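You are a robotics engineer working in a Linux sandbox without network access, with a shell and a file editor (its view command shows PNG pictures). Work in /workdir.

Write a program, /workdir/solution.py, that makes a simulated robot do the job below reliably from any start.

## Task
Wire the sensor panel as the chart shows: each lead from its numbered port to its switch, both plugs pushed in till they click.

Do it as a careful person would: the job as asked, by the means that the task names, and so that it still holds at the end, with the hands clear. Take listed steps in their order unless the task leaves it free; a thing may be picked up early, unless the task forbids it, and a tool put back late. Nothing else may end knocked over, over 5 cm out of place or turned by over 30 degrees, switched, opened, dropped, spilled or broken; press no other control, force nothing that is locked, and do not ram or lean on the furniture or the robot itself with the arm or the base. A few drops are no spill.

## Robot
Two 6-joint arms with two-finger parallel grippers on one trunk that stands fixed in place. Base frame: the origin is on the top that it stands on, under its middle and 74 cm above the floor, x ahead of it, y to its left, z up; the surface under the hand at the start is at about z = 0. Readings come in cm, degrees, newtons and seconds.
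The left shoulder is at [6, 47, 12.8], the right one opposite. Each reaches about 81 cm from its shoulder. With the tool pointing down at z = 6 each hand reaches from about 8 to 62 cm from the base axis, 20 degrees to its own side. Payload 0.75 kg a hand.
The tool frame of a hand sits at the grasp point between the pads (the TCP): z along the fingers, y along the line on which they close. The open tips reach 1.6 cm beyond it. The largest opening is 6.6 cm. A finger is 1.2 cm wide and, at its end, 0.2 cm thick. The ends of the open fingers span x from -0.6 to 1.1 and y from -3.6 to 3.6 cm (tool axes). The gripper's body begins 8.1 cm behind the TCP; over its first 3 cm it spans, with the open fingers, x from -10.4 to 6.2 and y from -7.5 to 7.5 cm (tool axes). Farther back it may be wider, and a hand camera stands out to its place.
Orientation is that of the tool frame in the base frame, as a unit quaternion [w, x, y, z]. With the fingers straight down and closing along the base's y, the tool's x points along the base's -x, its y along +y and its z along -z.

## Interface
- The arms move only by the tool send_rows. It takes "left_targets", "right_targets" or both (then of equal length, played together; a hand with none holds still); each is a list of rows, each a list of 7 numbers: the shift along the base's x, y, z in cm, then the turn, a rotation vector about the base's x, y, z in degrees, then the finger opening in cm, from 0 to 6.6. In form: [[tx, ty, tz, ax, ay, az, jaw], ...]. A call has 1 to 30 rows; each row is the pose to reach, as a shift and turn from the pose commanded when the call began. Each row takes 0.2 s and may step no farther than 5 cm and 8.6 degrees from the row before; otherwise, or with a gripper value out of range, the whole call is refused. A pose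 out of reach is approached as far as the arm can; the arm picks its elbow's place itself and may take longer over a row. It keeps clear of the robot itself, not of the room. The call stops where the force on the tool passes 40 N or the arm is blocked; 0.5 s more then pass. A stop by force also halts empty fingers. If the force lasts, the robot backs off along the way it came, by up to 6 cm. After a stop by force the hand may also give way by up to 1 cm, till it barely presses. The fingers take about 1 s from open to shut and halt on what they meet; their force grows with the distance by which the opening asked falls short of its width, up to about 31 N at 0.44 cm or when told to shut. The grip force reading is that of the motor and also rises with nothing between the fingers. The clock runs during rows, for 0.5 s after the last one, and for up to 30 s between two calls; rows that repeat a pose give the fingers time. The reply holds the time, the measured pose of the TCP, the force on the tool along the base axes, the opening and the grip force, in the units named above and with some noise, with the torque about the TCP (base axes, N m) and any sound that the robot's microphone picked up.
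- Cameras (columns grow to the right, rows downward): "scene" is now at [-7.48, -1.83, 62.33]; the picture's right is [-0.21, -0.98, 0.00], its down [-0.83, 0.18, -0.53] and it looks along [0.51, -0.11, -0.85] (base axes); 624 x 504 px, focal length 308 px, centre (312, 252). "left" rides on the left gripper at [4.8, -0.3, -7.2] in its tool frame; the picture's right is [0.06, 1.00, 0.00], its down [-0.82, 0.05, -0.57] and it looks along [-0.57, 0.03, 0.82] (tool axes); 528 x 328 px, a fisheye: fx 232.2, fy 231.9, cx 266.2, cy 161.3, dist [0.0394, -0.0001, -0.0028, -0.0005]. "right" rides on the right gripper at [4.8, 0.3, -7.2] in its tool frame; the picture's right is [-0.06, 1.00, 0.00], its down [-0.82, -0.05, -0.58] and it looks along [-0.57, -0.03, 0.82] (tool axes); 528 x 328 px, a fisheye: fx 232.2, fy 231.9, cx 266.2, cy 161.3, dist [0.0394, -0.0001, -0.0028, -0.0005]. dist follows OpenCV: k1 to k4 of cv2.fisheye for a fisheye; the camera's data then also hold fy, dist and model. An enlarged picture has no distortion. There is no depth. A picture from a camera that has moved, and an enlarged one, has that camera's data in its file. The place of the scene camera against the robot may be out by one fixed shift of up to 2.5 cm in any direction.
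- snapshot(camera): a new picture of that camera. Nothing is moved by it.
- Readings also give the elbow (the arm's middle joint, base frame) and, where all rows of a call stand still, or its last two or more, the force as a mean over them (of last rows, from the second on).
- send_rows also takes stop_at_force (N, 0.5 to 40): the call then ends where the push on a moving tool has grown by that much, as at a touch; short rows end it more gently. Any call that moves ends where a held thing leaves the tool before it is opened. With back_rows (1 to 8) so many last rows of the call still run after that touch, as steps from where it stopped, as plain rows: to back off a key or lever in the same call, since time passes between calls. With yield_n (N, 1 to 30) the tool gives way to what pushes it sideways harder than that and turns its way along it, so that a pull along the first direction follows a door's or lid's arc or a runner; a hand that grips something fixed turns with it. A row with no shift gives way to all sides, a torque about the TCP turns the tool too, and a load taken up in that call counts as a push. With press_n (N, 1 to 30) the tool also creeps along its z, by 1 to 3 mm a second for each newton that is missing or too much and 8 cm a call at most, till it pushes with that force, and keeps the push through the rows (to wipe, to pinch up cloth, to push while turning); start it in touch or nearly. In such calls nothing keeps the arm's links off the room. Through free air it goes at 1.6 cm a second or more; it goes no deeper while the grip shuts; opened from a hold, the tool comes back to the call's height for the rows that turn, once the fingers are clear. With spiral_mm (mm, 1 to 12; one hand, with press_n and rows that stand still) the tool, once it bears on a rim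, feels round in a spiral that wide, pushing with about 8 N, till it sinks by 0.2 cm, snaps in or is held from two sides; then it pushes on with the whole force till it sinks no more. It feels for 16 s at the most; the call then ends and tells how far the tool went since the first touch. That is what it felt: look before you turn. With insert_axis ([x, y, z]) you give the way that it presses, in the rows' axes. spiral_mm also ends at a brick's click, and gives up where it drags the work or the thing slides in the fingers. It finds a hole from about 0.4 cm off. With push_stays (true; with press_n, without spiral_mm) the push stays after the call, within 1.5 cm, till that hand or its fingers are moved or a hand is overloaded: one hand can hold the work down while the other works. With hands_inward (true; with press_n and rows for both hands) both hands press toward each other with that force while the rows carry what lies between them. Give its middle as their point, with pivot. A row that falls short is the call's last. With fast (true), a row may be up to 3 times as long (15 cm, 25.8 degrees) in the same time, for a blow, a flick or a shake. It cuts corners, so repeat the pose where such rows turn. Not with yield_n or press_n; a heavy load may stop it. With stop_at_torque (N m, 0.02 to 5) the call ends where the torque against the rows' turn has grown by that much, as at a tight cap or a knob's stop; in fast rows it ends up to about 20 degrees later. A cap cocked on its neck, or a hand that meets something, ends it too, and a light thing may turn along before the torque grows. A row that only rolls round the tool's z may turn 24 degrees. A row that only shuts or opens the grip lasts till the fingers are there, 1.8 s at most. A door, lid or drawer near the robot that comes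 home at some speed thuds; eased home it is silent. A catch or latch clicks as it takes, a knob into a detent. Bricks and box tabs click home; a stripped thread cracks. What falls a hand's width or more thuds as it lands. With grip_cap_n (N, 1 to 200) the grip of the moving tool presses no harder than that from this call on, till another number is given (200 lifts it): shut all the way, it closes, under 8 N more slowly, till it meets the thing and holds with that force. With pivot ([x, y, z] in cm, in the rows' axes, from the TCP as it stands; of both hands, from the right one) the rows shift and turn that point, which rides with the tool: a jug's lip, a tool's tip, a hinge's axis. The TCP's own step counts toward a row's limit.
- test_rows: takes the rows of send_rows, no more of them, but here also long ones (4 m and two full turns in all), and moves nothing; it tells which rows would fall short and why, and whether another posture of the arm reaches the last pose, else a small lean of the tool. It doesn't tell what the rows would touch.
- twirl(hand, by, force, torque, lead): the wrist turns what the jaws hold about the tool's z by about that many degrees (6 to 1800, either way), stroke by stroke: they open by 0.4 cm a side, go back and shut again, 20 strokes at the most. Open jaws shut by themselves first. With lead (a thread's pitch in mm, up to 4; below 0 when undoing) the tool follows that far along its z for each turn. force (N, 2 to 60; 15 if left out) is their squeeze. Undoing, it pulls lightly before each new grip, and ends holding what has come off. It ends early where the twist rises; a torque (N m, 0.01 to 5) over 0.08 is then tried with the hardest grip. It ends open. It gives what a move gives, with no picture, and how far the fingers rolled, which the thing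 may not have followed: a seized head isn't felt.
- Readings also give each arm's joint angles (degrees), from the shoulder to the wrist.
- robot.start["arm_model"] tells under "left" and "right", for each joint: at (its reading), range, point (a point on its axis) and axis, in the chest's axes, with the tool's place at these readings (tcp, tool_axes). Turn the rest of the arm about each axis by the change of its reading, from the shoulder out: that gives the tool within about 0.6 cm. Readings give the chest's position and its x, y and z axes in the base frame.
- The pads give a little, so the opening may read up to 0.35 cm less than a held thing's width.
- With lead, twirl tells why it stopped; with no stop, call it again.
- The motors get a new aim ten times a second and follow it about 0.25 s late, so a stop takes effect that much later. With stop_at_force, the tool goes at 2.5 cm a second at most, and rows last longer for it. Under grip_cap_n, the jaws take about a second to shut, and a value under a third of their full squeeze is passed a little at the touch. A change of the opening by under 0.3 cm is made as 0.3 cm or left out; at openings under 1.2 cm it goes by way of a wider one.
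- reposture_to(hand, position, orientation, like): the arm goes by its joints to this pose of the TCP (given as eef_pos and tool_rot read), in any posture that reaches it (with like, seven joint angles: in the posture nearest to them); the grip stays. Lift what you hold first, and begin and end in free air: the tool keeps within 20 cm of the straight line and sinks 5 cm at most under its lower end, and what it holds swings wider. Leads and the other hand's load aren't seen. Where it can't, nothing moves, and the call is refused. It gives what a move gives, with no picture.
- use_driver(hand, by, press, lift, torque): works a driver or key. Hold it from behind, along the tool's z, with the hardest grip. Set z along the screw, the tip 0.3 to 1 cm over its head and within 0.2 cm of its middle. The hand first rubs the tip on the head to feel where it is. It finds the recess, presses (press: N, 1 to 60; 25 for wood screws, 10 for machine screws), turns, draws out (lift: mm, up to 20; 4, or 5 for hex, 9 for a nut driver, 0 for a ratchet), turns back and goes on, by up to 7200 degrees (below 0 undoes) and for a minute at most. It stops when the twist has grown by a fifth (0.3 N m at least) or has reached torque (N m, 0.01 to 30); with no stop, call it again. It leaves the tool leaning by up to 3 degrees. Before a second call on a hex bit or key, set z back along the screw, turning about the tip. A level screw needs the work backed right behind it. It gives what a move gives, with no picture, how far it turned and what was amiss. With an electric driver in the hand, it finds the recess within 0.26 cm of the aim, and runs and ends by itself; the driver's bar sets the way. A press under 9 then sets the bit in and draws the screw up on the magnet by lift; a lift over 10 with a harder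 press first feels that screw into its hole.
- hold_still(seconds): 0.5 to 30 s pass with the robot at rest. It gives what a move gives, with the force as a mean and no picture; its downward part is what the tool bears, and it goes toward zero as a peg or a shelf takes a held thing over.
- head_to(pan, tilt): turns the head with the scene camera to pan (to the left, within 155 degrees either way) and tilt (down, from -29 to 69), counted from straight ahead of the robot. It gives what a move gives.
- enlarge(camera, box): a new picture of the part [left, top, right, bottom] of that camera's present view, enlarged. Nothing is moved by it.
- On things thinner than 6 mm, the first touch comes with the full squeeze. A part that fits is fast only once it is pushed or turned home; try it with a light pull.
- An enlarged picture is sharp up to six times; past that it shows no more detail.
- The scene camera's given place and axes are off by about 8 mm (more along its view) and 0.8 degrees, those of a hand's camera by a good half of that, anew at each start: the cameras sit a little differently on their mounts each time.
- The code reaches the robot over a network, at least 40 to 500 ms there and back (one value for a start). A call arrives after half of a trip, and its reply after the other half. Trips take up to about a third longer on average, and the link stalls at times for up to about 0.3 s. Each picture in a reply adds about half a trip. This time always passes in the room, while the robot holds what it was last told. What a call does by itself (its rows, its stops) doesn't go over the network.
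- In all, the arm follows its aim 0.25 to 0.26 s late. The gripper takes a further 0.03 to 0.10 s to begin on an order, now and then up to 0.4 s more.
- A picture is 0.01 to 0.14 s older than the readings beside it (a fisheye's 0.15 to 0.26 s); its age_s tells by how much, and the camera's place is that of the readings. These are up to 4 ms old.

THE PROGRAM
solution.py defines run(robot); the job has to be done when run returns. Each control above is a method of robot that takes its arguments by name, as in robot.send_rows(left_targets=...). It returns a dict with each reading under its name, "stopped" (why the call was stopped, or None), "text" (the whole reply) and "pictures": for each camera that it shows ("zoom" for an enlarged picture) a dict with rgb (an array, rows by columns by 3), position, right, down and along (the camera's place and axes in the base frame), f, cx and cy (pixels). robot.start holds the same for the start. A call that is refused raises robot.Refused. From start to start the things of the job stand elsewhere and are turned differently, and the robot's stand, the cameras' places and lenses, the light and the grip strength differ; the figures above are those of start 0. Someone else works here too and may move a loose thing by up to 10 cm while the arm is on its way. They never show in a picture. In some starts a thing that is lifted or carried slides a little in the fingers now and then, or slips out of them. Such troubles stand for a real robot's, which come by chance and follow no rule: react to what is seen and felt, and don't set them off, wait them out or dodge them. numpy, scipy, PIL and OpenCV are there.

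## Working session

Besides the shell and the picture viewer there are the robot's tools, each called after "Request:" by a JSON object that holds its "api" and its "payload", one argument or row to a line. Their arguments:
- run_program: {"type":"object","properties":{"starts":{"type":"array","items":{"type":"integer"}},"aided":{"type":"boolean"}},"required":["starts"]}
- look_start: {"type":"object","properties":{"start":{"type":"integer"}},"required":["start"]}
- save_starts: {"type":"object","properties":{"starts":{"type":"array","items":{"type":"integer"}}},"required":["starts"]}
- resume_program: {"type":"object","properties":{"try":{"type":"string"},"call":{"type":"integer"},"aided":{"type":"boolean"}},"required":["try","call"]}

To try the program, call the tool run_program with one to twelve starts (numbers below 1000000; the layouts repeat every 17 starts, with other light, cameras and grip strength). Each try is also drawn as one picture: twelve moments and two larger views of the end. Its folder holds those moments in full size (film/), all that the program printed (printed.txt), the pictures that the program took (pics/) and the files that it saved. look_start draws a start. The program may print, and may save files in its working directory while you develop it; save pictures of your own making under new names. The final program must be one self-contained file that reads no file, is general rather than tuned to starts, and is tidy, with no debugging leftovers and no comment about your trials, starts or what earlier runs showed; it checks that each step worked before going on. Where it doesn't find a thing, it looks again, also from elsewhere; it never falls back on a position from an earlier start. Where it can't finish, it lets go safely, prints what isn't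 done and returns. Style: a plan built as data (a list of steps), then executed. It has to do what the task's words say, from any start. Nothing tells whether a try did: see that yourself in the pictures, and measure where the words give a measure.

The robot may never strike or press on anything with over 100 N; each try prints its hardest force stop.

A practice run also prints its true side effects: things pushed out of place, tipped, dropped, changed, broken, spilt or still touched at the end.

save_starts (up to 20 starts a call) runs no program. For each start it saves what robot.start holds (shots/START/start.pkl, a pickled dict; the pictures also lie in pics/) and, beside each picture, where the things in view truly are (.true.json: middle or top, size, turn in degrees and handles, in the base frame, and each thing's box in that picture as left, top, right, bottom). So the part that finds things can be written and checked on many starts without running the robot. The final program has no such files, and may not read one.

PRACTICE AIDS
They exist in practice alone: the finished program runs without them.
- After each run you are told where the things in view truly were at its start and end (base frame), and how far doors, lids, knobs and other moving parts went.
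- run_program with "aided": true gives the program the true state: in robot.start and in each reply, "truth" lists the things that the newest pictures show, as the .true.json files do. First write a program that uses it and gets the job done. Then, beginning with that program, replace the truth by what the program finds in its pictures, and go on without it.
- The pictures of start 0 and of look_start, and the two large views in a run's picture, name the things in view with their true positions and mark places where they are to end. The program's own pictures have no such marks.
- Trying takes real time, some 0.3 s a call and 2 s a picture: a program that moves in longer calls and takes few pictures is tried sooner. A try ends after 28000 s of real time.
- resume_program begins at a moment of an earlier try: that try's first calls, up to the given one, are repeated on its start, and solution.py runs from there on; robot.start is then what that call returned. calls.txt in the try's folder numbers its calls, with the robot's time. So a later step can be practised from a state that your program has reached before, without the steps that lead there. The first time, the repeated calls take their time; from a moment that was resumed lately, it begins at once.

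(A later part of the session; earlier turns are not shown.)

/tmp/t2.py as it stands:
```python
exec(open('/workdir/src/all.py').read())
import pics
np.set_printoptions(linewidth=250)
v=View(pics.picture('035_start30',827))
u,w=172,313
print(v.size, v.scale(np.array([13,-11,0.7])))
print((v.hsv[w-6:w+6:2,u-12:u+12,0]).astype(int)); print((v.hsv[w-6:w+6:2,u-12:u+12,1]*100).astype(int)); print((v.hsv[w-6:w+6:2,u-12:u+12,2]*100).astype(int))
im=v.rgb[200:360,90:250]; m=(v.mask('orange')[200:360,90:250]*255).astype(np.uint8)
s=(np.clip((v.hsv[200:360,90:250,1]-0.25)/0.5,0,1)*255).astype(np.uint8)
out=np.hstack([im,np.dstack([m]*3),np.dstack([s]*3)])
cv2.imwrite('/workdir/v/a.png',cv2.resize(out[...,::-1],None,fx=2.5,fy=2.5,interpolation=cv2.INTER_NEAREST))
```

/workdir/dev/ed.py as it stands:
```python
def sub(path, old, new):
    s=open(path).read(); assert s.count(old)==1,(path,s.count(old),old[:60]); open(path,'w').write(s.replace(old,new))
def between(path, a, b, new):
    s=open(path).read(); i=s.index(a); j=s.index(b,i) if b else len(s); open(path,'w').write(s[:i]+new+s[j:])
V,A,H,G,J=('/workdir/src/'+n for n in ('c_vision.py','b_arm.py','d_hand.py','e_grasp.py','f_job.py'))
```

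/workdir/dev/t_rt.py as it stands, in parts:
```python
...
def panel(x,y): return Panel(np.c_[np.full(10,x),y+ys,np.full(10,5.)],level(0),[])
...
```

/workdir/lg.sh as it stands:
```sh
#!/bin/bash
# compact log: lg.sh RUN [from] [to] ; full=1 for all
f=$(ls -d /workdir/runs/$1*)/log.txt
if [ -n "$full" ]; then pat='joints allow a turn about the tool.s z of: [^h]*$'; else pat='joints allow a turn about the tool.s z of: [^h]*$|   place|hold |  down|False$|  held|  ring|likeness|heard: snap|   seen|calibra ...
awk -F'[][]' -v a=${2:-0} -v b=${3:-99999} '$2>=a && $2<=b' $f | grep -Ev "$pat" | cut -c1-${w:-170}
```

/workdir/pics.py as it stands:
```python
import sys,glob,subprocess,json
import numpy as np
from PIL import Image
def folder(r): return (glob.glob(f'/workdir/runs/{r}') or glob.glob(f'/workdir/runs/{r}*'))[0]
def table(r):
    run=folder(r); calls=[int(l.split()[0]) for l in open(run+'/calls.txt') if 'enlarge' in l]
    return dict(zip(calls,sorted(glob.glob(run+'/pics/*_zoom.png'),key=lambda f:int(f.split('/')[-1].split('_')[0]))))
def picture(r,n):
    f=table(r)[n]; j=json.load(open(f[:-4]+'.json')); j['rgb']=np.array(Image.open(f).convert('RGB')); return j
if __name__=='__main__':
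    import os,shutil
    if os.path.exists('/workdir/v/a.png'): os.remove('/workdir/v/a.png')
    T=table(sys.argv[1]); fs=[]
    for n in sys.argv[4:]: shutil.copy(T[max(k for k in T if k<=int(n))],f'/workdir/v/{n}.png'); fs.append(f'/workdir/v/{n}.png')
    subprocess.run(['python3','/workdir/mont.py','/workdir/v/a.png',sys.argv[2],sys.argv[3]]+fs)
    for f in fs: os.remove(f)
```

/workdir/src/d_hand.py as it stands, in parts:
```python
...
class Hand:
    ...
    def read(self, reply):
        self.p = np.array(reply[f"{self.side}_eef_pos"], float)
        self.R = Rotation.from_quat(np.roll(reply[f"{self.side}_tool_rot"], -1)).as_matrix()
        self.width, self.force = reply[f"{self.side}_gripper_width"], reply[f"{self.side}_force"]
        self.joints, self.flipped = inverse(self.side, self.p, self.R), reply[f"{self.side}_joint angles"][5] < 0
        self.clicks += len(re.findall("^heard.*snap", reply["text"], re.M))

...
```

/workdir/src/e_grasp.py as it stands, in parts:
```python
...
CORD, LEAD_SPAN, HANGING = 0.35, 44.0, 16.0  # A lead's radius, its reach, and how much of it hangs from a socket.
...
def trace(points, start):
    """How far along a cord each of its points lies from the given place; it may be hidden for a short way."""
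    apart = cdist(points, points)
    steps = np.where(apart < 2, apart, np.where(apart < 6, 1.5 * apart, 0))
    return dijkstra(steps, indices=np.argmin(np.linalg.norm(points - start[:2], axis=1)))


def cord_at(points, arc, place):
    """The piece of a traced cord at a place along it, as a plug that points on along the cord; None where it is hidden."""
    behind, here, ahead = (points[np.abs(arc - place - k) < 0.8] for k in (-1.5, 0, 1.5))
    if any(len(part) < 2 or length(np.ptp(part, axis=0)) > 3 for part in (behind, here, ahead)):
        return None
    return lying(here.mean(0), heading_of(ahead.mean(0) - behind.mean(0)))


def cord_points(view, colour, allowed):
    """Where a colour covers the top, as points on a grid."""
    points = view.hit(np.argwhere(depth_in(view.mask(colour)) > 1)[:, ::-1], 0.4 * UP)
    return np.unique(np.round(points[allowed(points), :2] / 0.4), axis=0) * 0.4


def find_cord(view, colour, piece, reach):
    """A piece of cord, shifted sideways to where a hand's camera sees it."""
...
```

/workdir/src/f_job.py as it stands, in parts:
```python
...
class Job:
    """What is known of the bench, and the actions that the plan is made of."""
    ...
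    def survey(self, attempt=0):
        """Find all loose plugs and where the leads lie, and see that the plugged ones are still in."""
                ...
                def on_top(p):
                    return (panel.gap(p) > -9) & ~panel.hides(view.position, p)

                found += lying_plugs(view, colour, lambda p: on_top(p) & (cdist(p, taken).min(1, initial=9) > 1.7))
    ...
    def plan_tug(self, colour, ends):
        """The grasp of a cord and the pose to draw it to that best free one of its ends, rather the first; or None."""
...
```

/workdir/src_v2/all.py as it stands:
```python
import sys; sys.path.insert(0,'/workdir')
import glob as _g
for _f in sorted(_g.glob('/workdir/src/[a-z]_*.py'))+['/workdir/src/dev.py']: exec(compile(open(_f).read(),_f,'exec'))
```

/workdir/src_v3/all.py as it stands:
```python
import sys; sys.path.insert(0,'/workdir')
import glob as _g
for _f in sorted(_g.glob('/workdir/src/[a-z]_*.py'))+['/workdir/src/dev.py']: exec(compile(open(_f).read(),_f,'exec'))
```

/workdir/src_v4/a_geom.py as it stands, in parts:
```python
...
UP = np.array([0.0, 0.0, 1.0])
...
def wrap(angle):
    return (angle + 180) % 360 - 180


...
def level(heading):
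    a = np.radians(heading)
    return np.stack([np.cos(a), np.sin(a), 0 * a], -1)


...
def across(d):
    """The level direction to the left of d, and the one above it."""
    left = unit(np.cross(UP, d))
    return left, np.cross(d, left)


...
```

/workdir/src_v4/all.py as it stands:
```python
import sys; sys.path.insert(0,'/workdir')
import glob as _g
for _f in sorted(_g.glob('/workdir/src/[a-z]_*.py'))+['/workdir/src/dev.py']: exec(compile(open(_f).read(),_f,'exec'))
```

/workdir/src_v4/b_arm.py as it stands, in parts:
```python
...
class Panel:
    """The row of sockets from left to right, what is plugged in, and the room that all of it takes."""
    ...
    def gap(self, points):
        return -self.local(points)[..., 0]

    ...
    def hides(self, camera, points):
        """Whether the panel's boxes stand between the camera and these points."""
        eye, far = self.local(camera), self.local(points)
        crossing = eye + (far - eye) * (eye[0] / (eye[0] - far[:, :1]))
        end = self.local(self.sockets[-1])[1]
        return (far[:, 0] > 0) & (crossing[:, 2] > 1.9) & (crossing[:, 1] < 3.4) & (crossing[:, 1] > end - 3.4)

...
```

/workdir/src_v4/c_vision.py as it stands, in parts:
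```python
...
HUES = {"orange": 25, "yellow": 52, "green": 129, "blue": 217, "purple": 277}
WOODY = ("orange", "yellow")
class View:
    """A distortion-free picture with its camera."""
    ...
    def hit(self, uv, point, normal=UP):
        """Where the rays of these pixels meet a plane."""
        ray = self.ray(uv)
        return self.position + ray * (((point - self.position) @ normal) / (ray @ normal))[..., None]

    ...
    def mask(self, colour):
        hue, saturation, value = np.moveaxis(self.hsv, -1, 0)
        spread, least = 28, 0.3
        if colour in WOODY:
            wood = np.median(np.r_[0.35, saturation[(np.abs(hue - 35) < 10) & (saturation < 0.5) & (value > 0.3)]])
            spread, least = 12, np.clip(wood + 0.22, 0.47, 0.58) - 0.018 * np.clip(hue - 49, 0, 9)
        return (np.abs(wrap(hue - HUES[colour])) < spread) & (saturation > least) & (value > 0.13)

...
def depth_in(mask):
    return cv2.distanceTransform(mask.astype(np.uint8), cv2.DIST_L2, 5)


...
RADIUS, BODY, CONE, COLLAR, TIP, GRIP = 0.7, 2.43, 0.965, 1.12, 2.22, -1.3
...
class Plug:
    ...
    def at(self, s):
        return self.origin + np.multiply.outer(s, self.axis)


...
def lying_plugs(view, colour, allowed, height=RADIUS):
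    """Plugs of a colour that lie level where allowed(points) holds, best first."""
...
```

View /workdir/v/a.png

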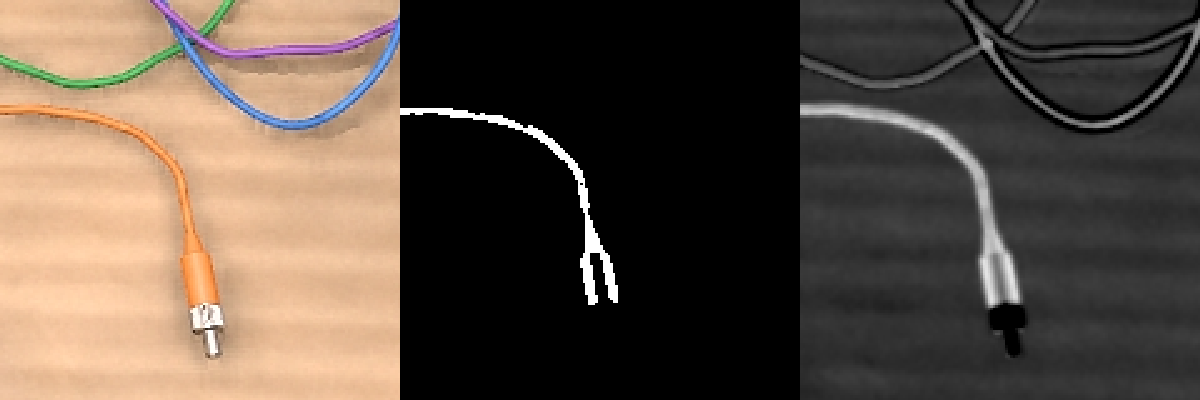

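```bash
cd /workdir && cat > /tmp/e3.py <<'EOF'
exec(open('dev/ed.py').read())
between(V, "    def mask(self, colour):", "    def other_colours", '''    def mask(self, colour):
        """Where a lead's colour is, with the paler gleams that it encloses."""
        hue, saturation, value = np.moveaxis(self.hsv, -1, 0)
        spread, least = 28, 0.3
        if colour in WOODY:
            wood = np.median(np.r_[0.35, saturation[(np.abs(hue - 35) < 10) & (saturation < 0.5) & (value > 0.3)]])
            spread, least = 12, np.clip(wood + 0.22, 0.47, 0.58) - 0.018 * np.clip(hue - 49, 0, 9)
        tinted = (np.abs(wrap(hue - HUES[colour])) < spread) & (value > 0.13)
        strong, cm = tinted & (saturation > least), self.f / self.position[2]
        enclosed = depth_in(depth_in(~strong) < 0.5 * cm) >= 0.5 * cm
        brighter = value > cv2.blur(value, (int(3 * cm),) * 2)
        return strong | (enclosed & tinted & brighter & (saturation > least - 0.18))

''')
EOF
cp src/c_vision.py /tmp/c_old.py; python3 /tmp/e3.py && cat > /tmp/t3.py <<'EOF'
exec(open('/workdir/src/all.py').read())
import pics,glob,re,time,sys
new_mask=View.mask
ns=dict(globals()); exec(open('/tmp/c_old.py').read(),ns); old_mask=ns['View'].mask
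tot=Counter()
for run in sorted(glob.glob('/workdir/runs/03[235]_*')):
    r=run.split('/')[-1]; T=pics.table(r); log=open(run+'/log.txt').read()
    ns_=[int(m) for m in re.findall(r'\[(\d+)\] == plug_in \w+ \d+ [012]\n',log)]
    for n in ns_[::3]:
        for k in [k for k in sorted(T) if k>n][:2]:
            v=View(pics.picture(r,k))
            if v.position[2]<50: continue
            for c in HUES:
                res=[]
                for m in (old_mask,new_mask):
                    View.mask=m
                    res.append([(tuple(np.round(p.at(GRIP)[:2]).astype(int).tolist()),round(p.score,2)) for p in lying_plugs(v,c,lambda p:(p[:,0]<48)&(p[:,0]>0)) if p.score>0.7])
                tot['old',c]+=len(res[0]); tot['new',c]+=len(res[1]); tot['so',c]+=sum(s for _,s in res[0]); tot['sn',c]+=sum(s for _,s in res[1])
                if len(res[0])!=len(res[1]): print(r,k,c,res)
for c in HUES: print(c,tot['old',c],tot['new',c],round(tot['so',c]/tot['old',c],3),round(tot['sn',c]/tot['new',c],3))
EOF
time python3 /tmp/t3.py; python3 /tmp/t2.py >/dev/null
```

```text
032_start10 23 yellow [[((16, 29), 1.0), ((45, 12), 0.73), ((46, 9), 0.7)], [((16, 29), 1.0), ((45, 12), 0.73), ((46, 9), 0.7), ((46, 5), 0.7)]]
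032_start10 24 yellow [[((18, -19), 0.97), ((46, 9), 0.71), ((46, -5), 0.7)], [((18, -19), 0.97), ((46, 9), 0.73), ((46, -6), 0.73), ((46, 5), 0.71)]]
032_start10 131 yellow [[], [((46, 9), 0.73), ((46, 1), 0.72), ((46, -5), 0.7)]]
032_start10 255 blue [[((23, 15), 0.99), ((46, 29), 0.8), ((46, 26), 0.77)], [((23, 15), 0.99), ((46, 29), 0.77), ((46, 26), 0.76), ((48, 30), 0.72)]]
032_start10 382 blue [[((46, 29), 0.81), ((46, 26), 0.78)], [((46, 29), 0.78), ((46, 26), 0.78), ((48, 30), 0.72)]]
032_start10 482 yellow [[((25, 5), 0.96), ((45, 29), 0.9), ((45, 5), 0.71), ((46, 1), 0.71)], [((25, 5), 0.96), ((45, 29), 0.9), ((45, 5), 0.71)]]
032_start10 483 yellow [[((25, 5), 0.96), ((45, -2), 0.74), ((45, 5), 0.7)], [((25, 5), 0.96), ((45, -2), 0.74), ((46, 1), 0.71), ((45, 5), 0.7)]]
032_start13 110 yellow [[((21, 31), 0.99), ((45, 9), 0.74), ((45, 2), 0.71)], [((21, 31), 0.99), ((45, 9), 0.74), ((45, 2), 0.71), ((45, 6), 0.7)]]
032_start13 247 yellow [[((19, -15), 0.99), ((45, -12), 0.71), ((45, 2), 0.71)], [((19, -15), 0.99), ((45, 2), 0.71)]]
032_start13 344 blue [[((45, 25), 0.78), ((46, 22), 0.76)], [((45, 25), 0.78), ((45, 22), 0.76), ((48, 23), 0.7)]]
032_start15 23 yellow [[((20, 18), 0.98), ((45, 8), 0.73)], [((20, 18), 0.98), ((45, 8), 0.73), ((46, 5), 0.7)]]
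032_start15 23 blue [[((40, 17), 0.98), ((45, 25), 0.77), ((46, 22), 0.74), ((47, 26), 0.71)], [((40, 17), 0.98), ((45, 25), 0.76), ((46, 22), 0.74)]]
032_start15 329 blue [[((46, 22), 0.77), ((46, 25), 0.76), ((47, 26), 0.72)], [((46, 22), 0.77), ((46, 25), 0.74)]]
032_start15 420 blue [[((46, 25), 0.76), ((46, 22), 0.76), ((39, 16), 0.75), ((47, 26), 0.71)], [((46, 22), 0.76), ((45, 25), 0.74)]]
032_start15 624 blue [[((47, 26), 0.76)], [((48, 23), 0.7), ((48, 26), 0.7)]]
032_start16 339 yellow [[((15, 38), 0.99), ((45, -2), 0.74), ((45, -5), 0.72), ((45, 2), 0.71)], [((15, 38), 0.99), ((45, -5), 0.72), ((45, 2), 0.71)]]
033_start20 29 yellow [[((13, 30), 0.99), ((41, 12), 0.77), ((41, -1), 0.7)], [((13, 30), 0.99), ((41, 12), 0.76)]]
033_start20 30 yellow [[((11, -18), 0.99), ((42, -9), 0.72), ((41, -1), 0.71)], [((11, -18), 0.99), ((42, -9), 0.71), ((41, -2), 0.71), ((42, 6), 0.71)]]
033_start20 158 yellow [[((11, -18), 0.93), ((41, -8), 0.74), ((41, -1), 0.74)], [((11, -18), 0.93), ((41, -6), 0.76), ((41, -9), 0.74), ((41, -1), 0.74)]]
033_start20 285 yellow [[((11, -18), 0.99), ((41, 5), 0.72), ((41, 2), 0.7), ((42, -9), 0.7)], [((11, -18), 0.99), ((41, 5), 0.72), ((42, 2), 0.72)]]
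033_start20 382 yellow [[((12, 30), 0.99), ((41, -1), 0.72), ((41, 2), 0.71)], [((12, 30), 0.99), ((41, -1), 0.72)]]
033_start21 23 yellow [[((23, 33), 0.99), ((45, 10), 0.75), ((46, -4), 0.71)], [((23, 33), 0.99), ((45, 10), 0.73), ((46, -1), 0.71), ((46, -8), 0.7)]]
033_start21 23 blue [[((22, 24), 0.98), ((46, 27), 0.82), ((46, 23), 0.77)], [((22, 24), 0.98), ((46, 27), 0.8), ((46, 23), 0.77), ((48, 28), 0.7)]]
033_start21 24 yellow [[((21, -14), 0.99)], [((21, -14), 0.99), ((45, -11), 0.72)]]
033_start21 143 yellow [[((22, 33), 0.98), ((45, 6), 0.73)], [((22, 33), 0.98), ((46, -1), 0.71), ((46, -4), 0.7), ((46, -8), 0.7)]]
033_start21 143 blue [[((21, 22), 0.99), ((46, 27), 0.81), ((46, 23), 0.77)], [((21, 22), 0.99), ((46, 27), 0.79), ((46, 23), 0.77), ((48, 28), 0.71)]]
033_start21 267 yellow [[((22, 34), 0.99), ((45, 3), 0.72)], [((22, 34), 0.99), ((46, -4), 0.72), ((45, 3), 0.71)]]
033_start21 268 yellow [[((21, -14), 0.99), ((45, -11), 0.73), ((45, 3), 0.73)], [((21, -14), 0.99), ((45, 3), 0.72), ((45, -11), 0.71), ((46, -1), 0.7)]]
033_start21 374 orange [[((45, 17), 0.83), ((45, 9), 0.7)], [((45, 17), 0.83)]]
033_start21 374 blue [[((21, 22), 1.0), ((46, 27), 0.81), ((46, 23), 0.76)], [((21, 22), 1.0), ((46, 27), 0.79), ((46, 23), 0.76), ((48, 28), 0.71)]]
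033_start21 375 yellow [[((22, -13), 1.0), ((45, -8), 0.76), ((45, -11), 0.73)], [((22, -13), 1.0), ((45, -8), 0.75), ((45, -11), 0.73), ((45, 3), 0.72)]]
033_start21 503 blue [[((48, 28), 0.72)], [((48, 24), 0.71), ((48, 28), 0.71)]]
033_start23 27 blue [[((20, 27), 1.0), ((42, 34), 0.75), ((42, 37), 0.73), ((47, 41), 0.73)], [((20, 27), 1.0), ((42, 37), 0.78), ((42, 34), 0.75)]]
033_start23 122 yellow [[((14, 35), 1.0), ((42, 0), 0.73)], [((14, 35), 1.0), ((42, 20), 0.74), ((42, 0), 0.72)]]
033_start23 122 blue [[((20, 28), 1.0), ((42, 34), 0.76), ((42, 38), 0.73), ((47, 41), 0.7)], [((20, 28), 1.0), ((42, 37), 0.79), ((42, 34), 0.75)]]
033_start23 514 yellow [[((14, 35), 0.93), ((42, 20), 0.73), ((42, 0), 0.72)], [((14, 35), 0.93)]]
033_start23 514 blue [[((20, 28), 0.99), ((42, 34), 0.75), ((42, 37), 0.73), ((47, 41), 0.7)], [((20, 28), 0.99), ((42, 37), 0.79), ((42, 34), 0.75)]]
033_start23 721 blue [[((19, 28), 0.83), ((42, 34), 0.77), ((42, 37), 0.75), ((47, 41), 0.7)], [((19, 28), 0.83), ((42, 37), 0.79), ((42, 34), 0.77)]]
033_start23 810 blue [[((20, 28), 0.91), ((42, 34), 0.77), ((42, 37), 0.75), ((47, 41), 0.71)], [((20, 28), 0.91), ((42, 37), 0.78), ((42, 34), 0.77)]]
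033_start23 911 blue [[((23, 3), 0.99), ((42, 37), 0.77), ((42, 34), 0.76), ((47, 41), 0.71)], [((23, 3), 0.99), ((42, 37), 0.8), ((42, 34), 0.75)]]
033_start23 1016 blue [[((41, 2), 0.87), ((42, 34), 0.77), ((42, 37), 0.75), ((47, 41), 0.71)], [((41, 2), 0.87), ((42, 37), 0.78), ((42, 34), 0.77)]]
033_start23 1357 blue [[((41, 2), 0.86), ((42, 34), 0.76), ((42, 37), 0.75), ((48, 41), 0.7)], [((41, 2), 0.84), ((42, 37), 0.79), ((42, 34), 0.76)]]
033_start23 1757 blue [[((41, 2), 0.85), ((42, 34), 0.76), ((42, 38), 0.73), ((47, 41), 0.71)], [((41, 2), 0.85), ((42, 37), 0.77), ((42, 34), 0.76)]]
033_start23 2022 yellow [[((14, 6), 0.92)], [((14, 6), 0.91), ((42, 8), 0.72)]]
033_start23 2220 blue [[((41, 2), 0.86), ((42, 34), 0.75), ((42, 37), 0.75), ((47, 41), 0.71)], [((41, 2), 0.85), ((42, 37), 0.79), ((42, 34), 0.74)]]
033_start24 24 yellow [[((14, -25), 0.99), ((41, 7), 0.74)], [((14, -25), 0.99), ((41, 7), 0.73), ((41, 0), 0.71)]]
033_start24 127 yellow [[((9, -25), 1.0), ((41, 7), 0.74)], [((9, -25), 1.0)]]
033_start24 246 yellow [[((9, -25), 1.0), ((41, -11), 0.74), ((41, 7), 0.74)], [((9, -25), 1.0), ((41, -7), 0.74), ((41, -11), 0.74), ((41, 7), 0.73)]]
033_start24 368 yellow [[((10, -25), 0.99), ((41, -7), 0.75), ((40, -14), 0.73), ((41, -1), 0.71)], [((10, -25), 0.99), ((41, -1), 0.71)]]
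033_start24 497 blue [[((46, 21), 0.78), ((46, 26), 0.72), ((43, 24), 0.71)], [((46, 21), 0.77), ((43, 24), 0.73), ((46, 26), 0.72), ((43, 21), 0.71)]]
033_start24 498 yellow [[((21, 6), 0.98), ((41, -7), 0.74), ((41, -1), 0.71)], [((21, 6), 0.98), ((41, -7), 0.74)]]
033_start26 234 yellow [[((3, -18), 1.0), ((35, -6), 0.75)], [((3, -18), 1.0), ((45, -15), 0.77), ((35, -6), 0.75)]]
033_start29 148 blue [[((48, 25), 0.78), ((48, 28), 0.77)], [((48, 25), 0.78), ((27, 12), 0.78), ((48, 28), 0.76)]]
033_start29 421 yellow [[((31, 3), 0.97), ((47, 27), 0.92), ((48, -2), 0.73), ((48, 4), 0.7)], [((31, 3), 0.97), ((47, 27), 0.92), ((48, -2), 0.73)]]
033_start29 422 yellow [[((31, 3), 0.97), ((48, -2), 0.75), ((48, 4), 0.7)], [((31, 3), 0.97), ((48, -2), 0.75)]]
035_start18 34 yellow [[((16, -18), 0.99), ((45, -5), 0.73)], [((16, -18), 0.99), ((45, -5), 0.73), ((45, 5), 0.71)]]
035_start18 136 yellow [[((13, 28), 0.99), ((45, -5), 0.73), ((45, 9), 0.7)], [((13, 28), 0.99), ((45, -5), 0.71)]]
035_start18 137 yellow [[((45, -5), 0.73), ((45, 6), 0.71), ((45, -2), 0.7)], [((45, -5), 0.73), ((45, 5), 0.73)]]
035_start18 231 yellow [[((45, -2), 0.77), ((45, 2), 0.74), ((45, -5), 0.73)], [((45, -2), 0.76), ((45, 2), 0.74), ((45, -5), 0.72), ((45, 5), 0.71)]]
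035_start18 431 orange [[((44, 23), 0.88)], [((44, 23), 0.88), ((44, 14), 0.7)]]
035_start18 432 yellow [[((45, -2), 0.77), ((45, 2), 0.74), ((45, -5), 0.73)], [((45, -2), 0.77), ((45, 2), 0.74), ((45, -5), 0.73), ((45, 5), 0.71)]]
035_start18 535 orange [[((44, 23), 0.87)], [((44, 23), 0.87), ((44, 14), 0.7)]]
035_start18 613 orange [[((44, 23), 0.88)], [((44, 23), 0.88), ((44, 14), 0.7)]]
035_start22 33 yellow [[((17, 40), 0.99), ((46, 17), 0.75), ((47, 14), 0.71), ((47, 10), 0.71)], [((17, 40), 0.99), ((46, 17), 0.74), ((47, 14), 0.71)]]
035_start22 119 yellow [[((17, 40), 0.99), ((46, 17), 0.74), ((46, 10), 0.72), ((47, 0), 0.71)], [((17, 40), 0.99), ((46, 17), 0.74), ((46, 10), 0.71)]]
035_start22 119 blue [[((29, 24), 0.99), ((46, 34), 0.79), ((46, 31), 0.73), ((48, 36), 0.71)], [((29, 24), 0.99), ((46, 34), 0.81), ((47, 31), 0.72)]]
035_start22 120 yellow [[((21, -7), 0.99), ((46, -4), 0.72)], [((21, -7), 0.99), ((47, 4), 0.72), ((47, 7), 0.7)]]
035_start22 244 blue [[((31, 24), 0.99), ((46, 34), 0.8), ((46, 31), 0.76), ((48, 36), 0.71)], [((31, 24), 0.99), ((46, 34), 0.79), ((46, 31), 0.74)]]
035_start22 363 yellow [[((19, 40), 0.99), ((46, 4), 0.76)], [((19, 40), 0.99), ((46, 4), 0.76), ((47, 7), 0.71)]]
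035_start22 363 blue [[((45, -2), 0.84), ((46, 34), 0.79), ((46, 31), 0.76), ((48, 36), 0.7)], [((45, -2), 0.84), ((46, 34), 0.79), ((46, 31), 0.75)]]
035_start23 310 yellow [[((15, 35), 0.99), ((42, 3), 0.75), ((42, 0), 0.72)], [((15, 35), 0.99), ((42, 3), 0.75)]]
035_start23 436 blue [[((41, 2), 0.85), ((44, 38), 0.74)], [((41, 2), 0.85)]]
035_start25 35 yellow [[((14, -30), 0.98), ((39, -21), 0.71)], [((14, -30), 0.98)]]
035_start25 151 yellow [[((13, -31), 0.92), ((40, 0), 0.73), ((39, -18), 0.72)], [((13, -31), 0.92), ((39, -18), 0.72)]]
035_start25 337 yellow [[((13, -30), 0.98), ((39, 0), 0.74), ((39, -20), 0.71), ((39, -3), 0.7)], [((13, -30), 0.98), ((39, 0), 0.73)]]
035_start25 459 orange [[((38, 8), 0.83)], [((38, 8), 0.83), ((39, -2), 0.71)]]
035_start27 161 yellow [[((19, -20), 0.99), ((48, -10), 0.72), ((48, 3), 0.71), ((48, 8), 0.71)], [((19, -20), 0.99), ((48, -10), 0.71)]]
035_start30 34 blue [[((25, 18), 0.97), ((46, 23), 0.79), ((45, 26), 0.74)], [((25, 18), 0.97), ((46, 23), 0.78), ((45, 26), 0.73), ((48, 24), 0.71)]]
035_start30 35 yellow [[], [((20, -15), 0.94)]]
035_start30 122 blue [[((25, 18), 0.97), ((46, 23), 0.79), ((47, 27), 0.74)], [((25, 18), 0.97), ((46, 23), 0.78), ((45, 26), 0.72), ((48, 24), 0.72)]]
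035_start30 123 orange [[], [((31, -10), 0.92)]]
035_start30 196 orange [[((44, 17), 0.81)], [((14, -2), 0.91), ((44, 17), 0.82)]]
035_start30 196 blue [[((25, 18), 0.94), ((46, 23), 0.79), ((45, 26), 0.74)], [((25, 18), 0.94), ((46, 23), 0.79), ((45, 26), 0.73), ((48, 24), 0.72)]]
035_start30 197 orange [[], [((14, -2), 0.93)]]
035_start30 345 orange [[((45, 17), 0.8)], [((44, 17), 0.82), ((5, 7), 0.73)]]
035_start30 429 orange [[((45, 17), 0.79)], [((5, 7), 0.82), ((44, 17), 0.81)]]
035_start30 430 yellow [[((20, -15), 0.93), ((46, -8), 0.73), ((46, -11), 0.72)], [((20, -15), 0.95), ((46, -8), 0.73)]]
035_start30 542 orange [[((44, 17), 0.8)], [((44, 17), 0.8), ((4, 3), 0.75)]]
035_start30 543 orange [[], [((4, 3), 0.76)]]
035_start30 645 orange [[((44, 17), 0.79)], [((45, 17), 0.79), ((3, 3), 0.74)]]
035_start30 645 blue [[], [((48, 24), 0.72), ((47, 27), 0.7)]]
035_start30 646 orange [[], [((3, 3), 0.75)]]
035_start30 770 orange [[((44, 17), 0.79)], [((6, -4), 0.86), ((44, 17), 0.8)]]
035_start30 770 blue [[], [((48, 24), 0.73)]]
035_start30 771 orange [[], [((6, -4), 0.89)]]
035_start31 34 yellow [[((8, -32), 1.0), ((43, 9), 0.79), ((33, 7), 0.78), ((43, -16), 0.76)], [((8, -32), 0.96), ((43, 9), 0.8), ((43, -16), 0.76)]]
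035_start31 250 yellow [[((2, 17), 1.0), ((43, 9), 0.82), ((33, 7), 0.78)], [((2, 17), 1.0), ((43, 9), 0.82), ((33, 7), 0.78), ((33, 0), 0.71)]]
035_start31 403 yellow [[((4, -30), 1.0), ((43, 9), 0.82), ((43, -16), 0.76)], [((4, -30), 1.0), ((43, 9), 0.82), ((43, -16), 0.76), ((33, -14), 0.74)]]
035_start32 141 yellow [[((23, 22), 0.99), ((46, 12), 0.76)], [((23, 22), 0.99), ((46, 12), 0.76), ((47, 1), 0.71)]]
035_start32 142 yellow [[((11, -24), 1.0), ((46, 9), 0.72), ((47, -5), 0.7)], [((11, -24), 1.0), ((46, 9), 0.71), ((47, 1), 0.71), ((47, -5), 0.7)]]
035_start32 348 yellow [[((20, 23), 0.99), ((46, -2), 0.73)], [((20, 23), 0.99), ((46, -2), 0.73), ((47, 1), 0.71)]]
035_start32 468 yellow [[((19, 23), 0.99), ((46, -2), 0.73)], [((19, 23), 0.99), ((46, -2), 0.73), ((47, 1), 0.7)]]
035_start33 35 yellow [[((17, -10), 1.0), ((47, -7), 0.73), ((47, -4), 0.7)], [((17, -10), 1.0), ((47, -7), 0.73)]]
035_start33 269 yellow [[((17, 37), 1.0), ((47, -7), 0.72)], [((17, 37), 1.0), ((47, -7), 0.72), ((47, 0), 0.7)]]
035_start33 270 yellow [[((15, -10), 1.0), ((47, -7), 0.71), ((47, -4), 0.7), ((47, 0), 0.7)], [((15, -10), 1.0), ((47, 0), 0.71), ((47, -7), 0.7)]]
orange 230 244 0.882 0.88
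yellow 589 595 0.823 0.822
green 284 284 0.901 0.901
blue 521 519 0.849 0.848
purple 273 273 0.894 0.894
real	1m11.421s
user	1m6.985s
sys	0m3.861s
```

View /workdir/v/a.png

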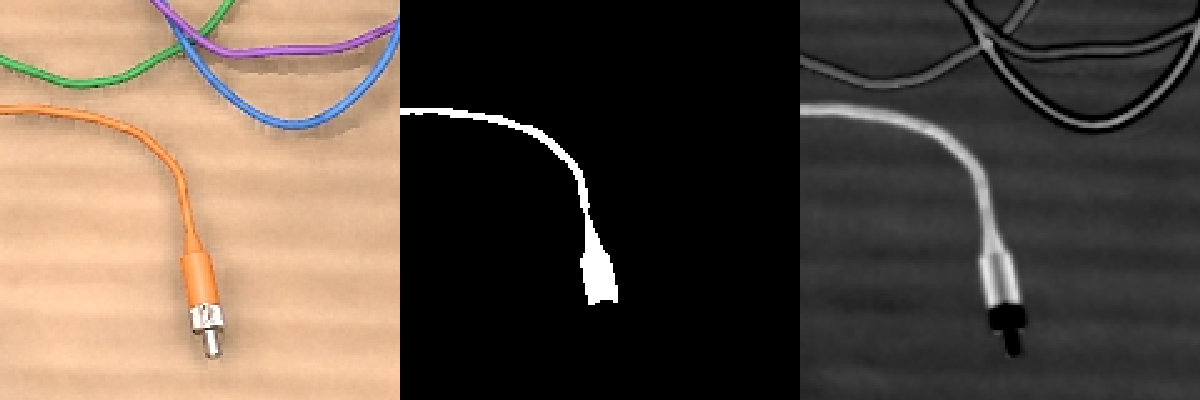

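```bash
cd /workdir && cat src/dev.py; ls dev; cat > dev/offline.py <<'EOF'
exec(open('/workdir/src/all.py').read())
import pics,pickle,re,glob
class FakeRobot:
    class Refused(Exception): pass
    def __init__(s): s.start=pickle.load(open(sorted(glob.glob('/workdir/shots/*/start.pkl'))[0],'rb'))
def offline(run, n, plugged, gaze=0):
    """Job after the survey whose zooms are the first two after call n."""
    log=open(pics.folder(run)+'/log.txt').read()
    m=re.search(r"wiring (\{.*\}) \[(.*)\] (\S+)",log); wiring=eval(m[1]); first=np.array(m[2].split(),float); normal=level(float(m[3]))
    shift=np.array(re.search(r"scene shift \[(.*?)\]",log)[1].split(),float)
    job=Job(FakeRobot()); job.wiring=wiring
    ys=np.array([0,8,16.5,19.9,23.3,30.1,33.5,42,49.5,57])
    job.panel=Panel(first+shift-np.outer(ys,across(normal)[0]),normal,None); job.panel.plugged=dict(plugged)
    T=pics.table(run); ks=[k for k in sorted(T) if k>n][:2]
    views=[View(pics.picture(run,k),shift) for k in ks]
    job.park=lambda:None; job.turn_head=lambda g:None; job.first_gaze=0; job.zoom=lambda a,b:views.pop(0); job.can_reach=lambda g:True
    job.survey(1)
    return job
EOF
cat > /tmp/t4.py <<'EOF'
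exec(open('/workdir/dev/offline.py').read())
ns=dict(globals()); exec(open('/tmp/c_old.py').read(),ns); View.mask=ns['View'].mask
import matplotlib; matplotlib.use('Agg'); import matplotlib.pyplot as plt
fig,ax=plt.subplots(1,2,figsize=(12,5))
for a,(n,pl) in zip(ax,((190,{3:'green',7:'green',1:'orange'}),(673,{3:'green',7:'green',1:'orange',0:'yellow',4:'yellow',5:'purple',9:'purple',6:'blue',8:'blue'}))):
    job=offline('035_start30',n,pl)
    ends=job.ends('orange',2); cord=job.cords['orange']
    print(ends, len(cord))
    arc,back=trace(cord,ends[0].at(GRIP)),trace(cord,ends[1].at(GRIP))
    for place in range(5,31,2): print(place, cord_at(cord,arc,place) is not None, np.round((back[np.abs(arc-place)<0.8]+2).min(initial=LEAD_SPAN-place),1),end=' | ')
    print(job.plan_tug('orange',ends))
    for c,p in job.cords.items(): a.plot(-p[:,1],p[:,0],'.',color=c,ms=2)
    a.plot(-ends[0].at(GRIP)[1],ends[0].at(GRIP)[0],'kx'); a.set_aspect('equal'); a.grid()
plt.savefig('/workdir/v/a.png',dpi=80)
EOF
python3 /tmp/t4.py
```

```text
import pickle, glob, json
np.set_printoptions(precision=2,suppress=True,linewidth=200)
def draw(view,pts,col=(255,0,255),im=None,k=1):
    if im is None: im=cv2.resize(view.rgb,None,fx=k,fy=k,interpolation=cv2.INTER_CUBIC)
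    for p in np.reshape(pts,(-1,2)): cv2.circle(im,tuple(np.round(((p+.5)*k-.5)*8).astype(int).tolist()),10,col,-1,cv2.LINE_AA,3)
    return im
def save(n,im): cv2.imwrite(n,np.ascontiguousarray(im[...,::-1]))
LAST=[]
def note(*a): LAST.append(a)
all.py
arm2.py
base.py
cal.py
e1.py
e2.py
e3.py
e4.py
e5.py
e6.py
e7.py
e8.py
ed.py
kin.py
t_c.py
t_col.py
t_cov.py
t_cov2.py
t_f.py
t_f2.py
t_g.py
t_j.py
t_k.py
t_lab.py
t_land.py
t_lay.py
t_letgo.py
t_m.py
t_p.py
t_p2.py
t_p3.py
t_p4.py
t_pl.py
t_plan.py
t_r.py
t_rt.py
t_rt2.py
t_s.py
t_s2.py
t_seat.py
t_self.py
t_top.py
t_v.py
t_x.py
t_z.py
vis.py
x1.py
x2.py
x3.py
x4.pyTraceback (most recent call last):
  File "/tmp/t4.py", line 3, in <module>
    import matplotlib; matplotlib.use('Agg'); import matplotlib.pyplot as plt
    ^^^^^^^^^^^^^^^^^
ModuleNotFoundError: No module named 'matplotlib'
```

```bash
cd /workdir && cat >> dev/offline.py <<'EOF'
BGR=dict(orange=(0,128,255),yellow=(0,200,200),green=(0,160,0),blue=(255,80,0),purple=(200,0,160))
def topmap(job,marks=()):
    im=np.full((330,620,3),255,np.uint8); P=lambda p:(int(310-6*p[1]),int(320-6*p[0]))
    for g in range(-50,51,10):
        cv2.line(im,P((0,g)),P((50,g)),(225,)*3); cv2.line(im,P((g,-50)),P((g,50)),(225,)*3)
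    for c,pts in job.cords.items():
        for p in pts: cv2.circle(im,P(p),1,BGR[c],-1)
    for s in job.panel.sockets: cv2.circle(im,P(s),3,(0,0,0),1)
    for m in marks: cv2.drawMarker(im,P(m),(0,0,0),cv2.MARKER_TILTED_CROSS,8)
    return im
EOF
cat > /tmp/t4.py <<'EOF'
exec(open('/workdir/dev/offline.py').read())
ns=dict(globals()); exec(open('/tmp/c_old.py').read(),ns); View.mask=ns['View'].mask
ims=[]
for (n,pl) in ((190,{3:'green',7:'green',1:'orange'}),(673,{3:'green',7:'green',1:'orange',0:'yellow',4:'yellow',5:'purple',9:'purple',6:'blue',8:'blue'})):
    job=offline('035_start30',n,pl)
    ends=job.ends('orange',2); cord=job.cords['orange']
    print(ends, len(cord))
    arc,back=trace(cord,ends[0].at(GRIP)),trace(cord,ends[1].at(GRIP))
    for place in range(5,31,2): print(place, cord_at(cord,arc,place) is not None, np.round((back[np.abs(arc-place)<0.8]+2).min(initial=LEAD_SPAN-place),1),end=' | ')
    print(job.plan_tug('orange',ends))
    ims.append(topmap(job,[ends[0].at(GRIP)]))
cv2.imwrite('/workdir/v/a.png',np.hstack(ims))
EOF
python3 /tmp/t4.py
```

```text
[Plug(origin=array([15.97, -4.31,  0.7 ]), axis=array([ 0.25, -0.97, -0.  ]), score=0.0), Plug(origin=array([43.35, 14.89,  5.  ]), axis=array([1.  , 0.01, 0.  ]), score=0.0)] 89
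5 False 39.0 | 7 False 37.0 | 9 False 35.0 | 11 False 33.0 | 13 False 31.0 | 15 False 29.0 | 17 False 27.0 | 19 False 25.0 | 21 False 23.0 | 23 False 21.0 | 25 False 19.0 | 27 False 17.0 | 29 False 15.0 | None
The purple plug has come out of its socket.
[Plug(origin=array([46.46, 16.87,  0.7 ]), axis=array([0.78, 0.63, 0.  ]), score=0.0), Plug(origin=array([43.35, 14.89,  5.  ]), axis=array([1.  , 0.01, 0.  ]), score=0.0)] 160
5 False 39.0 | 7 False 37.0 | 9 False 35.0 | 11 False 33.0 | 13 False 31.0 | 15 False 29.0 | 17 False 27.0 | 19 False 25.0 | 21 False 23.0 | 23 False 21.0 | 25 False 19.0 | 27 False 17.0 | 29 False 15.0 | None
```

View /workdir/v/a.png

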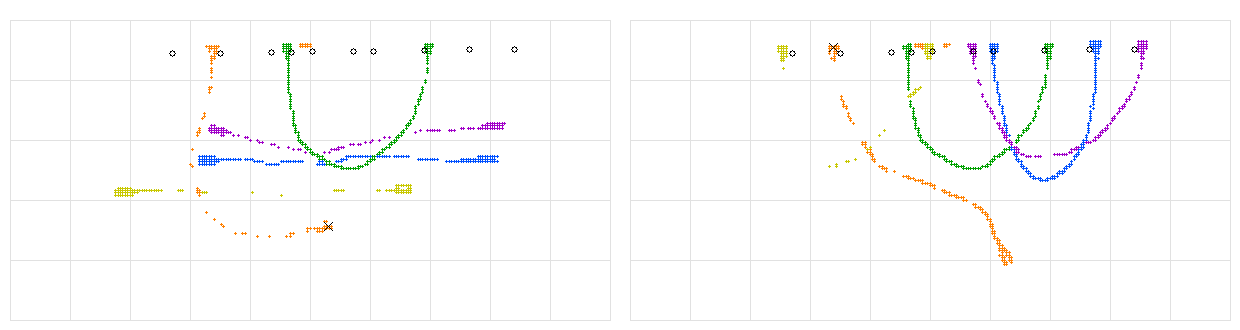

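```bash
cd /workdir && cat > /tmp/e4.py <<'EOF'
exec(open('dev/ed.py').read())
between(V, "    def mask(self, colour):", "    def other_colours", '''    def mask(self, colour, leniency=0.0):
        """Where a lead's colour is, with the paler gleams that it encloses; leniency takes in other bright, pale parts."""
        hue, saturation, value = np.moveaxis(self.hsv, -1, 0)
        spread, least = 28, 0.3
        if colour in WOODY:
            wood = np.median(np.r_[0.35, saturation[(np.abs(hue - 35) < 10) & (saturation < 0.5) & (value > 0.3)]])
            spread, least = 12, np.clip(wood + 0.22, 0.47, 0.58) - 0.018 * np.clip(hue - 49, 0, 9)
        tinted = (np.abs(wrap(hue - HUES[colour])) < spread) & (value > 0.13)
        strong, cm = tinted & (saturation > least), self.f / self.position[2]
        enclosed = depth_in(depth_in(~strong) < 0.5 * cm) >= 0.5 * cm
        bright = tinted & (value > cv2.blur(value, (int(3 * cm),) * 2))
        return strong | (bright & (saturation > least - np.where(enclosed, 0.18, leniency)))

''')
between(G, "def cord_points(", "def find_cord(", '''def cord_points(view, colour, allowed):
    """Where a colour covers the top, specks aside, as points on a grid."""
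    labels = ndimage.label(view.mask(colour, 0.09), np.ones((3, 3)))[0]
    points = view.hit(np.argwhere((labels > 0) & (np.bincount(labels.ravel())[labels] > 15))[:, ::-1], 0.4 * UP)
    return np.unique(np.round(points[allowed(points), :2] / 0.4), axis=0) * 0.4


''')
EOF
python3 /tmp/e4.py; cat > /tmp/t5.py <<'EOF'
exec(open('/workdir/dev/offline.py').read())
import sys,io,contextlib
ims=[]
runs=sorted(glob.glob('/workdir/runs/03[235]_*'))
for run in runs[int(sys.argv[1]):int(sys.argv[2])]:
    r=run.split('/')[-1]; log=open(run+'/log.txt').read()
    ns_=[int(m) for m in re.findall(r'\[(\d+)\] == plug_in \w+ \d+ 0\n',log)]
    job=offline(r,ns_[5],{}); im=topmap(job); cv2.putText(im,r,(5,320),0,0.5,(0,0,0)); ims.append(im)
while len(ims)%3: ims.append(ims[0]*0)
cv2.imwrite('/workdir/v/a.png',cv2.resize(np.vstack([np.hstack(ims[i:i+3]) for i in range(0,len(ims),3)]),None,fx=0.75,fy=0.75,interpolation=cv2.INTER_AREA))
EOF
python3 /tmp/t5.py 0 21
```

```text
(no output)
```

View /workdir/v/a.png

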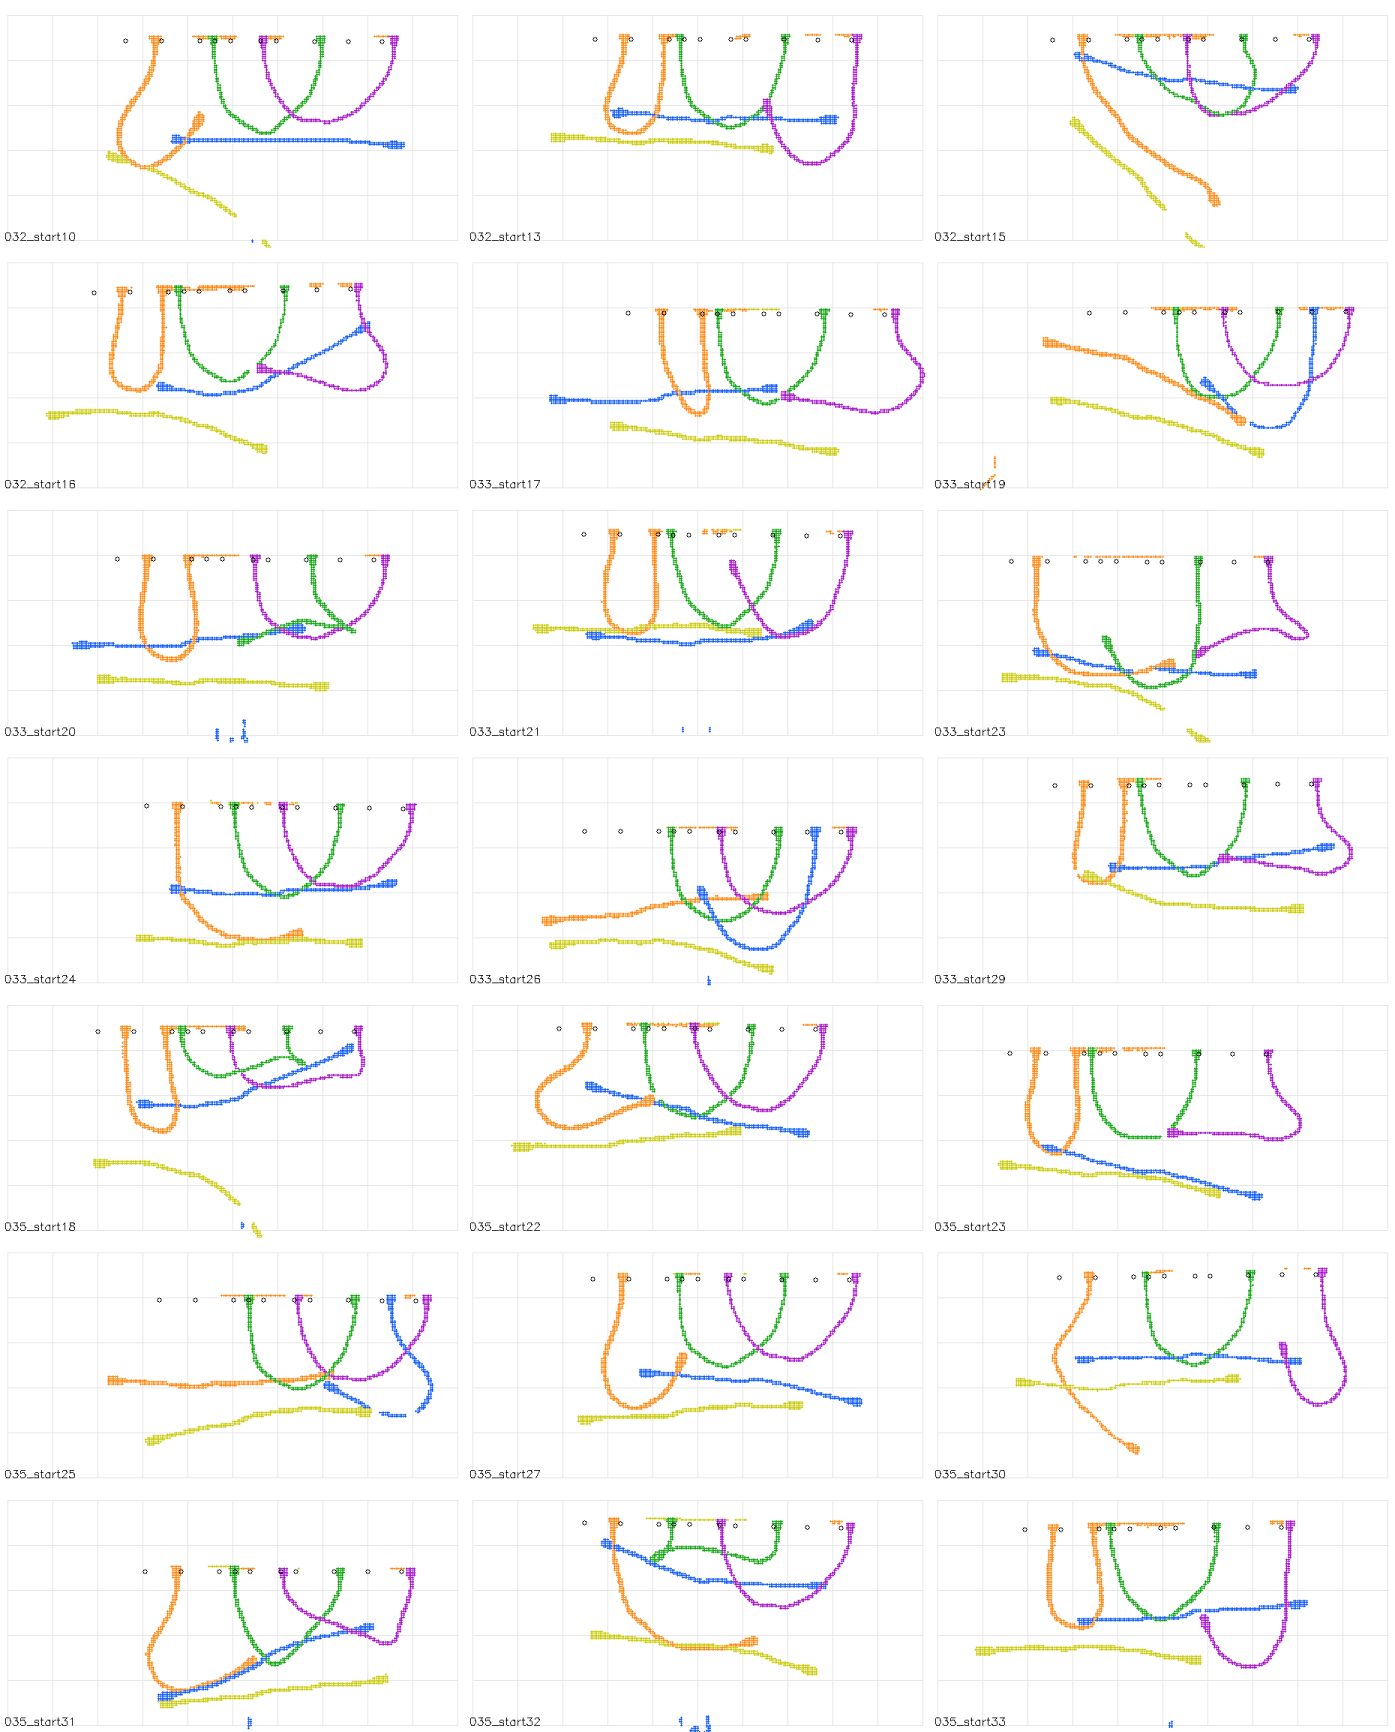

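```bash
cd /workdir && cat > /tmp/e5.py <<'EOF'
exec(open('dev/ed.py').read())
sub(A, "(crossing[:, 2] > 1.9)", "(crossing[:, 2] > 0.9)")
sub(J, "                    return (panel.gap(p) > -9) & ~panel.hides(view.position, p)\n",
 "                    off_mast = np.hypot(np.maximum(p[:, 0], 0), p[:, 1]) > 4.8\n                    return off_mast & (panel.gap(p) > -9) & ~panel.hides(view.position, p)\n")
EOF
python3 /tmp/e5.py; ./lg.sh 035_start18 225 365 | grep -v -E 'touch|seat|socket' | cut -c1-190; python3 pics.py 035_start18 3 0.7 231 232 318 319 324 332 337 349 357
```

```text
[229] survey {'y': [(15, 29, 95, 0.99)], 'g': [(39, 36, 48, 0.96), (32, -7, -68, 0.76)], 'b': [(28, 19, 85, 0.98), (40, -25, -59, 0.97)]}
[229] == plug_in green 7 0
[234] survey {'y': [(15, 29, 95, 0.99)], 'g': [(39, 36, 48, 0.96), (32, -7, -68, 0.76)], 'b': [(28, 19, 85, 0.98), (40, -25, -59, 0.97)]}
[235] pick green left -10 35 0 0.9 gap 4.6
[244]    shut 1.29 [-0.12 -0.04  0.02]
[247] insert green 3 left 0
[270]    push 10 [1.12 0.04 0.03] [ 0.24 -0.39 -0.73] True
[274] == plug_in green 7 1
[280] survey {'y': [(15, 29, 96, 0.99)], 'g': [(2, -11, -140, 1.0)], 'b': [(28, 19, 88, 0.98), (40, -25, -61, 0.96)]}
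[281] pick green right -10 28 -15 3.4 gap 42.1
[291]    shut 1.26 [0.02 0.04 0.03]
[293] insert green 7 right 0
[310]    push 10 [1.15 0.03 0.03] [ 0.   -0.73  0.84] True
[314] == plug_in green 3 0
[320] survey {'y': [(15, 29, 95, 1.0)], 'b': [(28, 19, 88, 0.98), (40, -25, -65, 0.96)]}
[320] == plug_in blue 8 0
[325] survey {'y': [(15, 29, 95, 1.0)], 'b': [(28, 19, 88, 0.98), (40, -25, -65, 0.96)]}
[326] pick blue left 0 28 0 0.9 gap 16.4
[332] !! another lead lies across the blue plug
[334] == plug_in blue 8 1
[339] survey {'y': [(15, 29, 95, 1.0)], 'b': [(28, 19, 88, 0.98), (40, -25, -64, 0.96)]}
[340] pick blue right 20 35 0 5.7 gap 4.3
[349]    shut 1.26 [-0.02 -0.28  0.75]
[351]    ** ['heard: pop']
[351] !! the blue plug has slipped out
[357] == plug_in blue 8 2
[361] survey {'y': [(15, 29, 95, 0.99)], 'b': [(28, 19, 92, 0.99), (39, -26, -65, 0.99)], 'p': [(4, -7, 117, 0.99)]}
```

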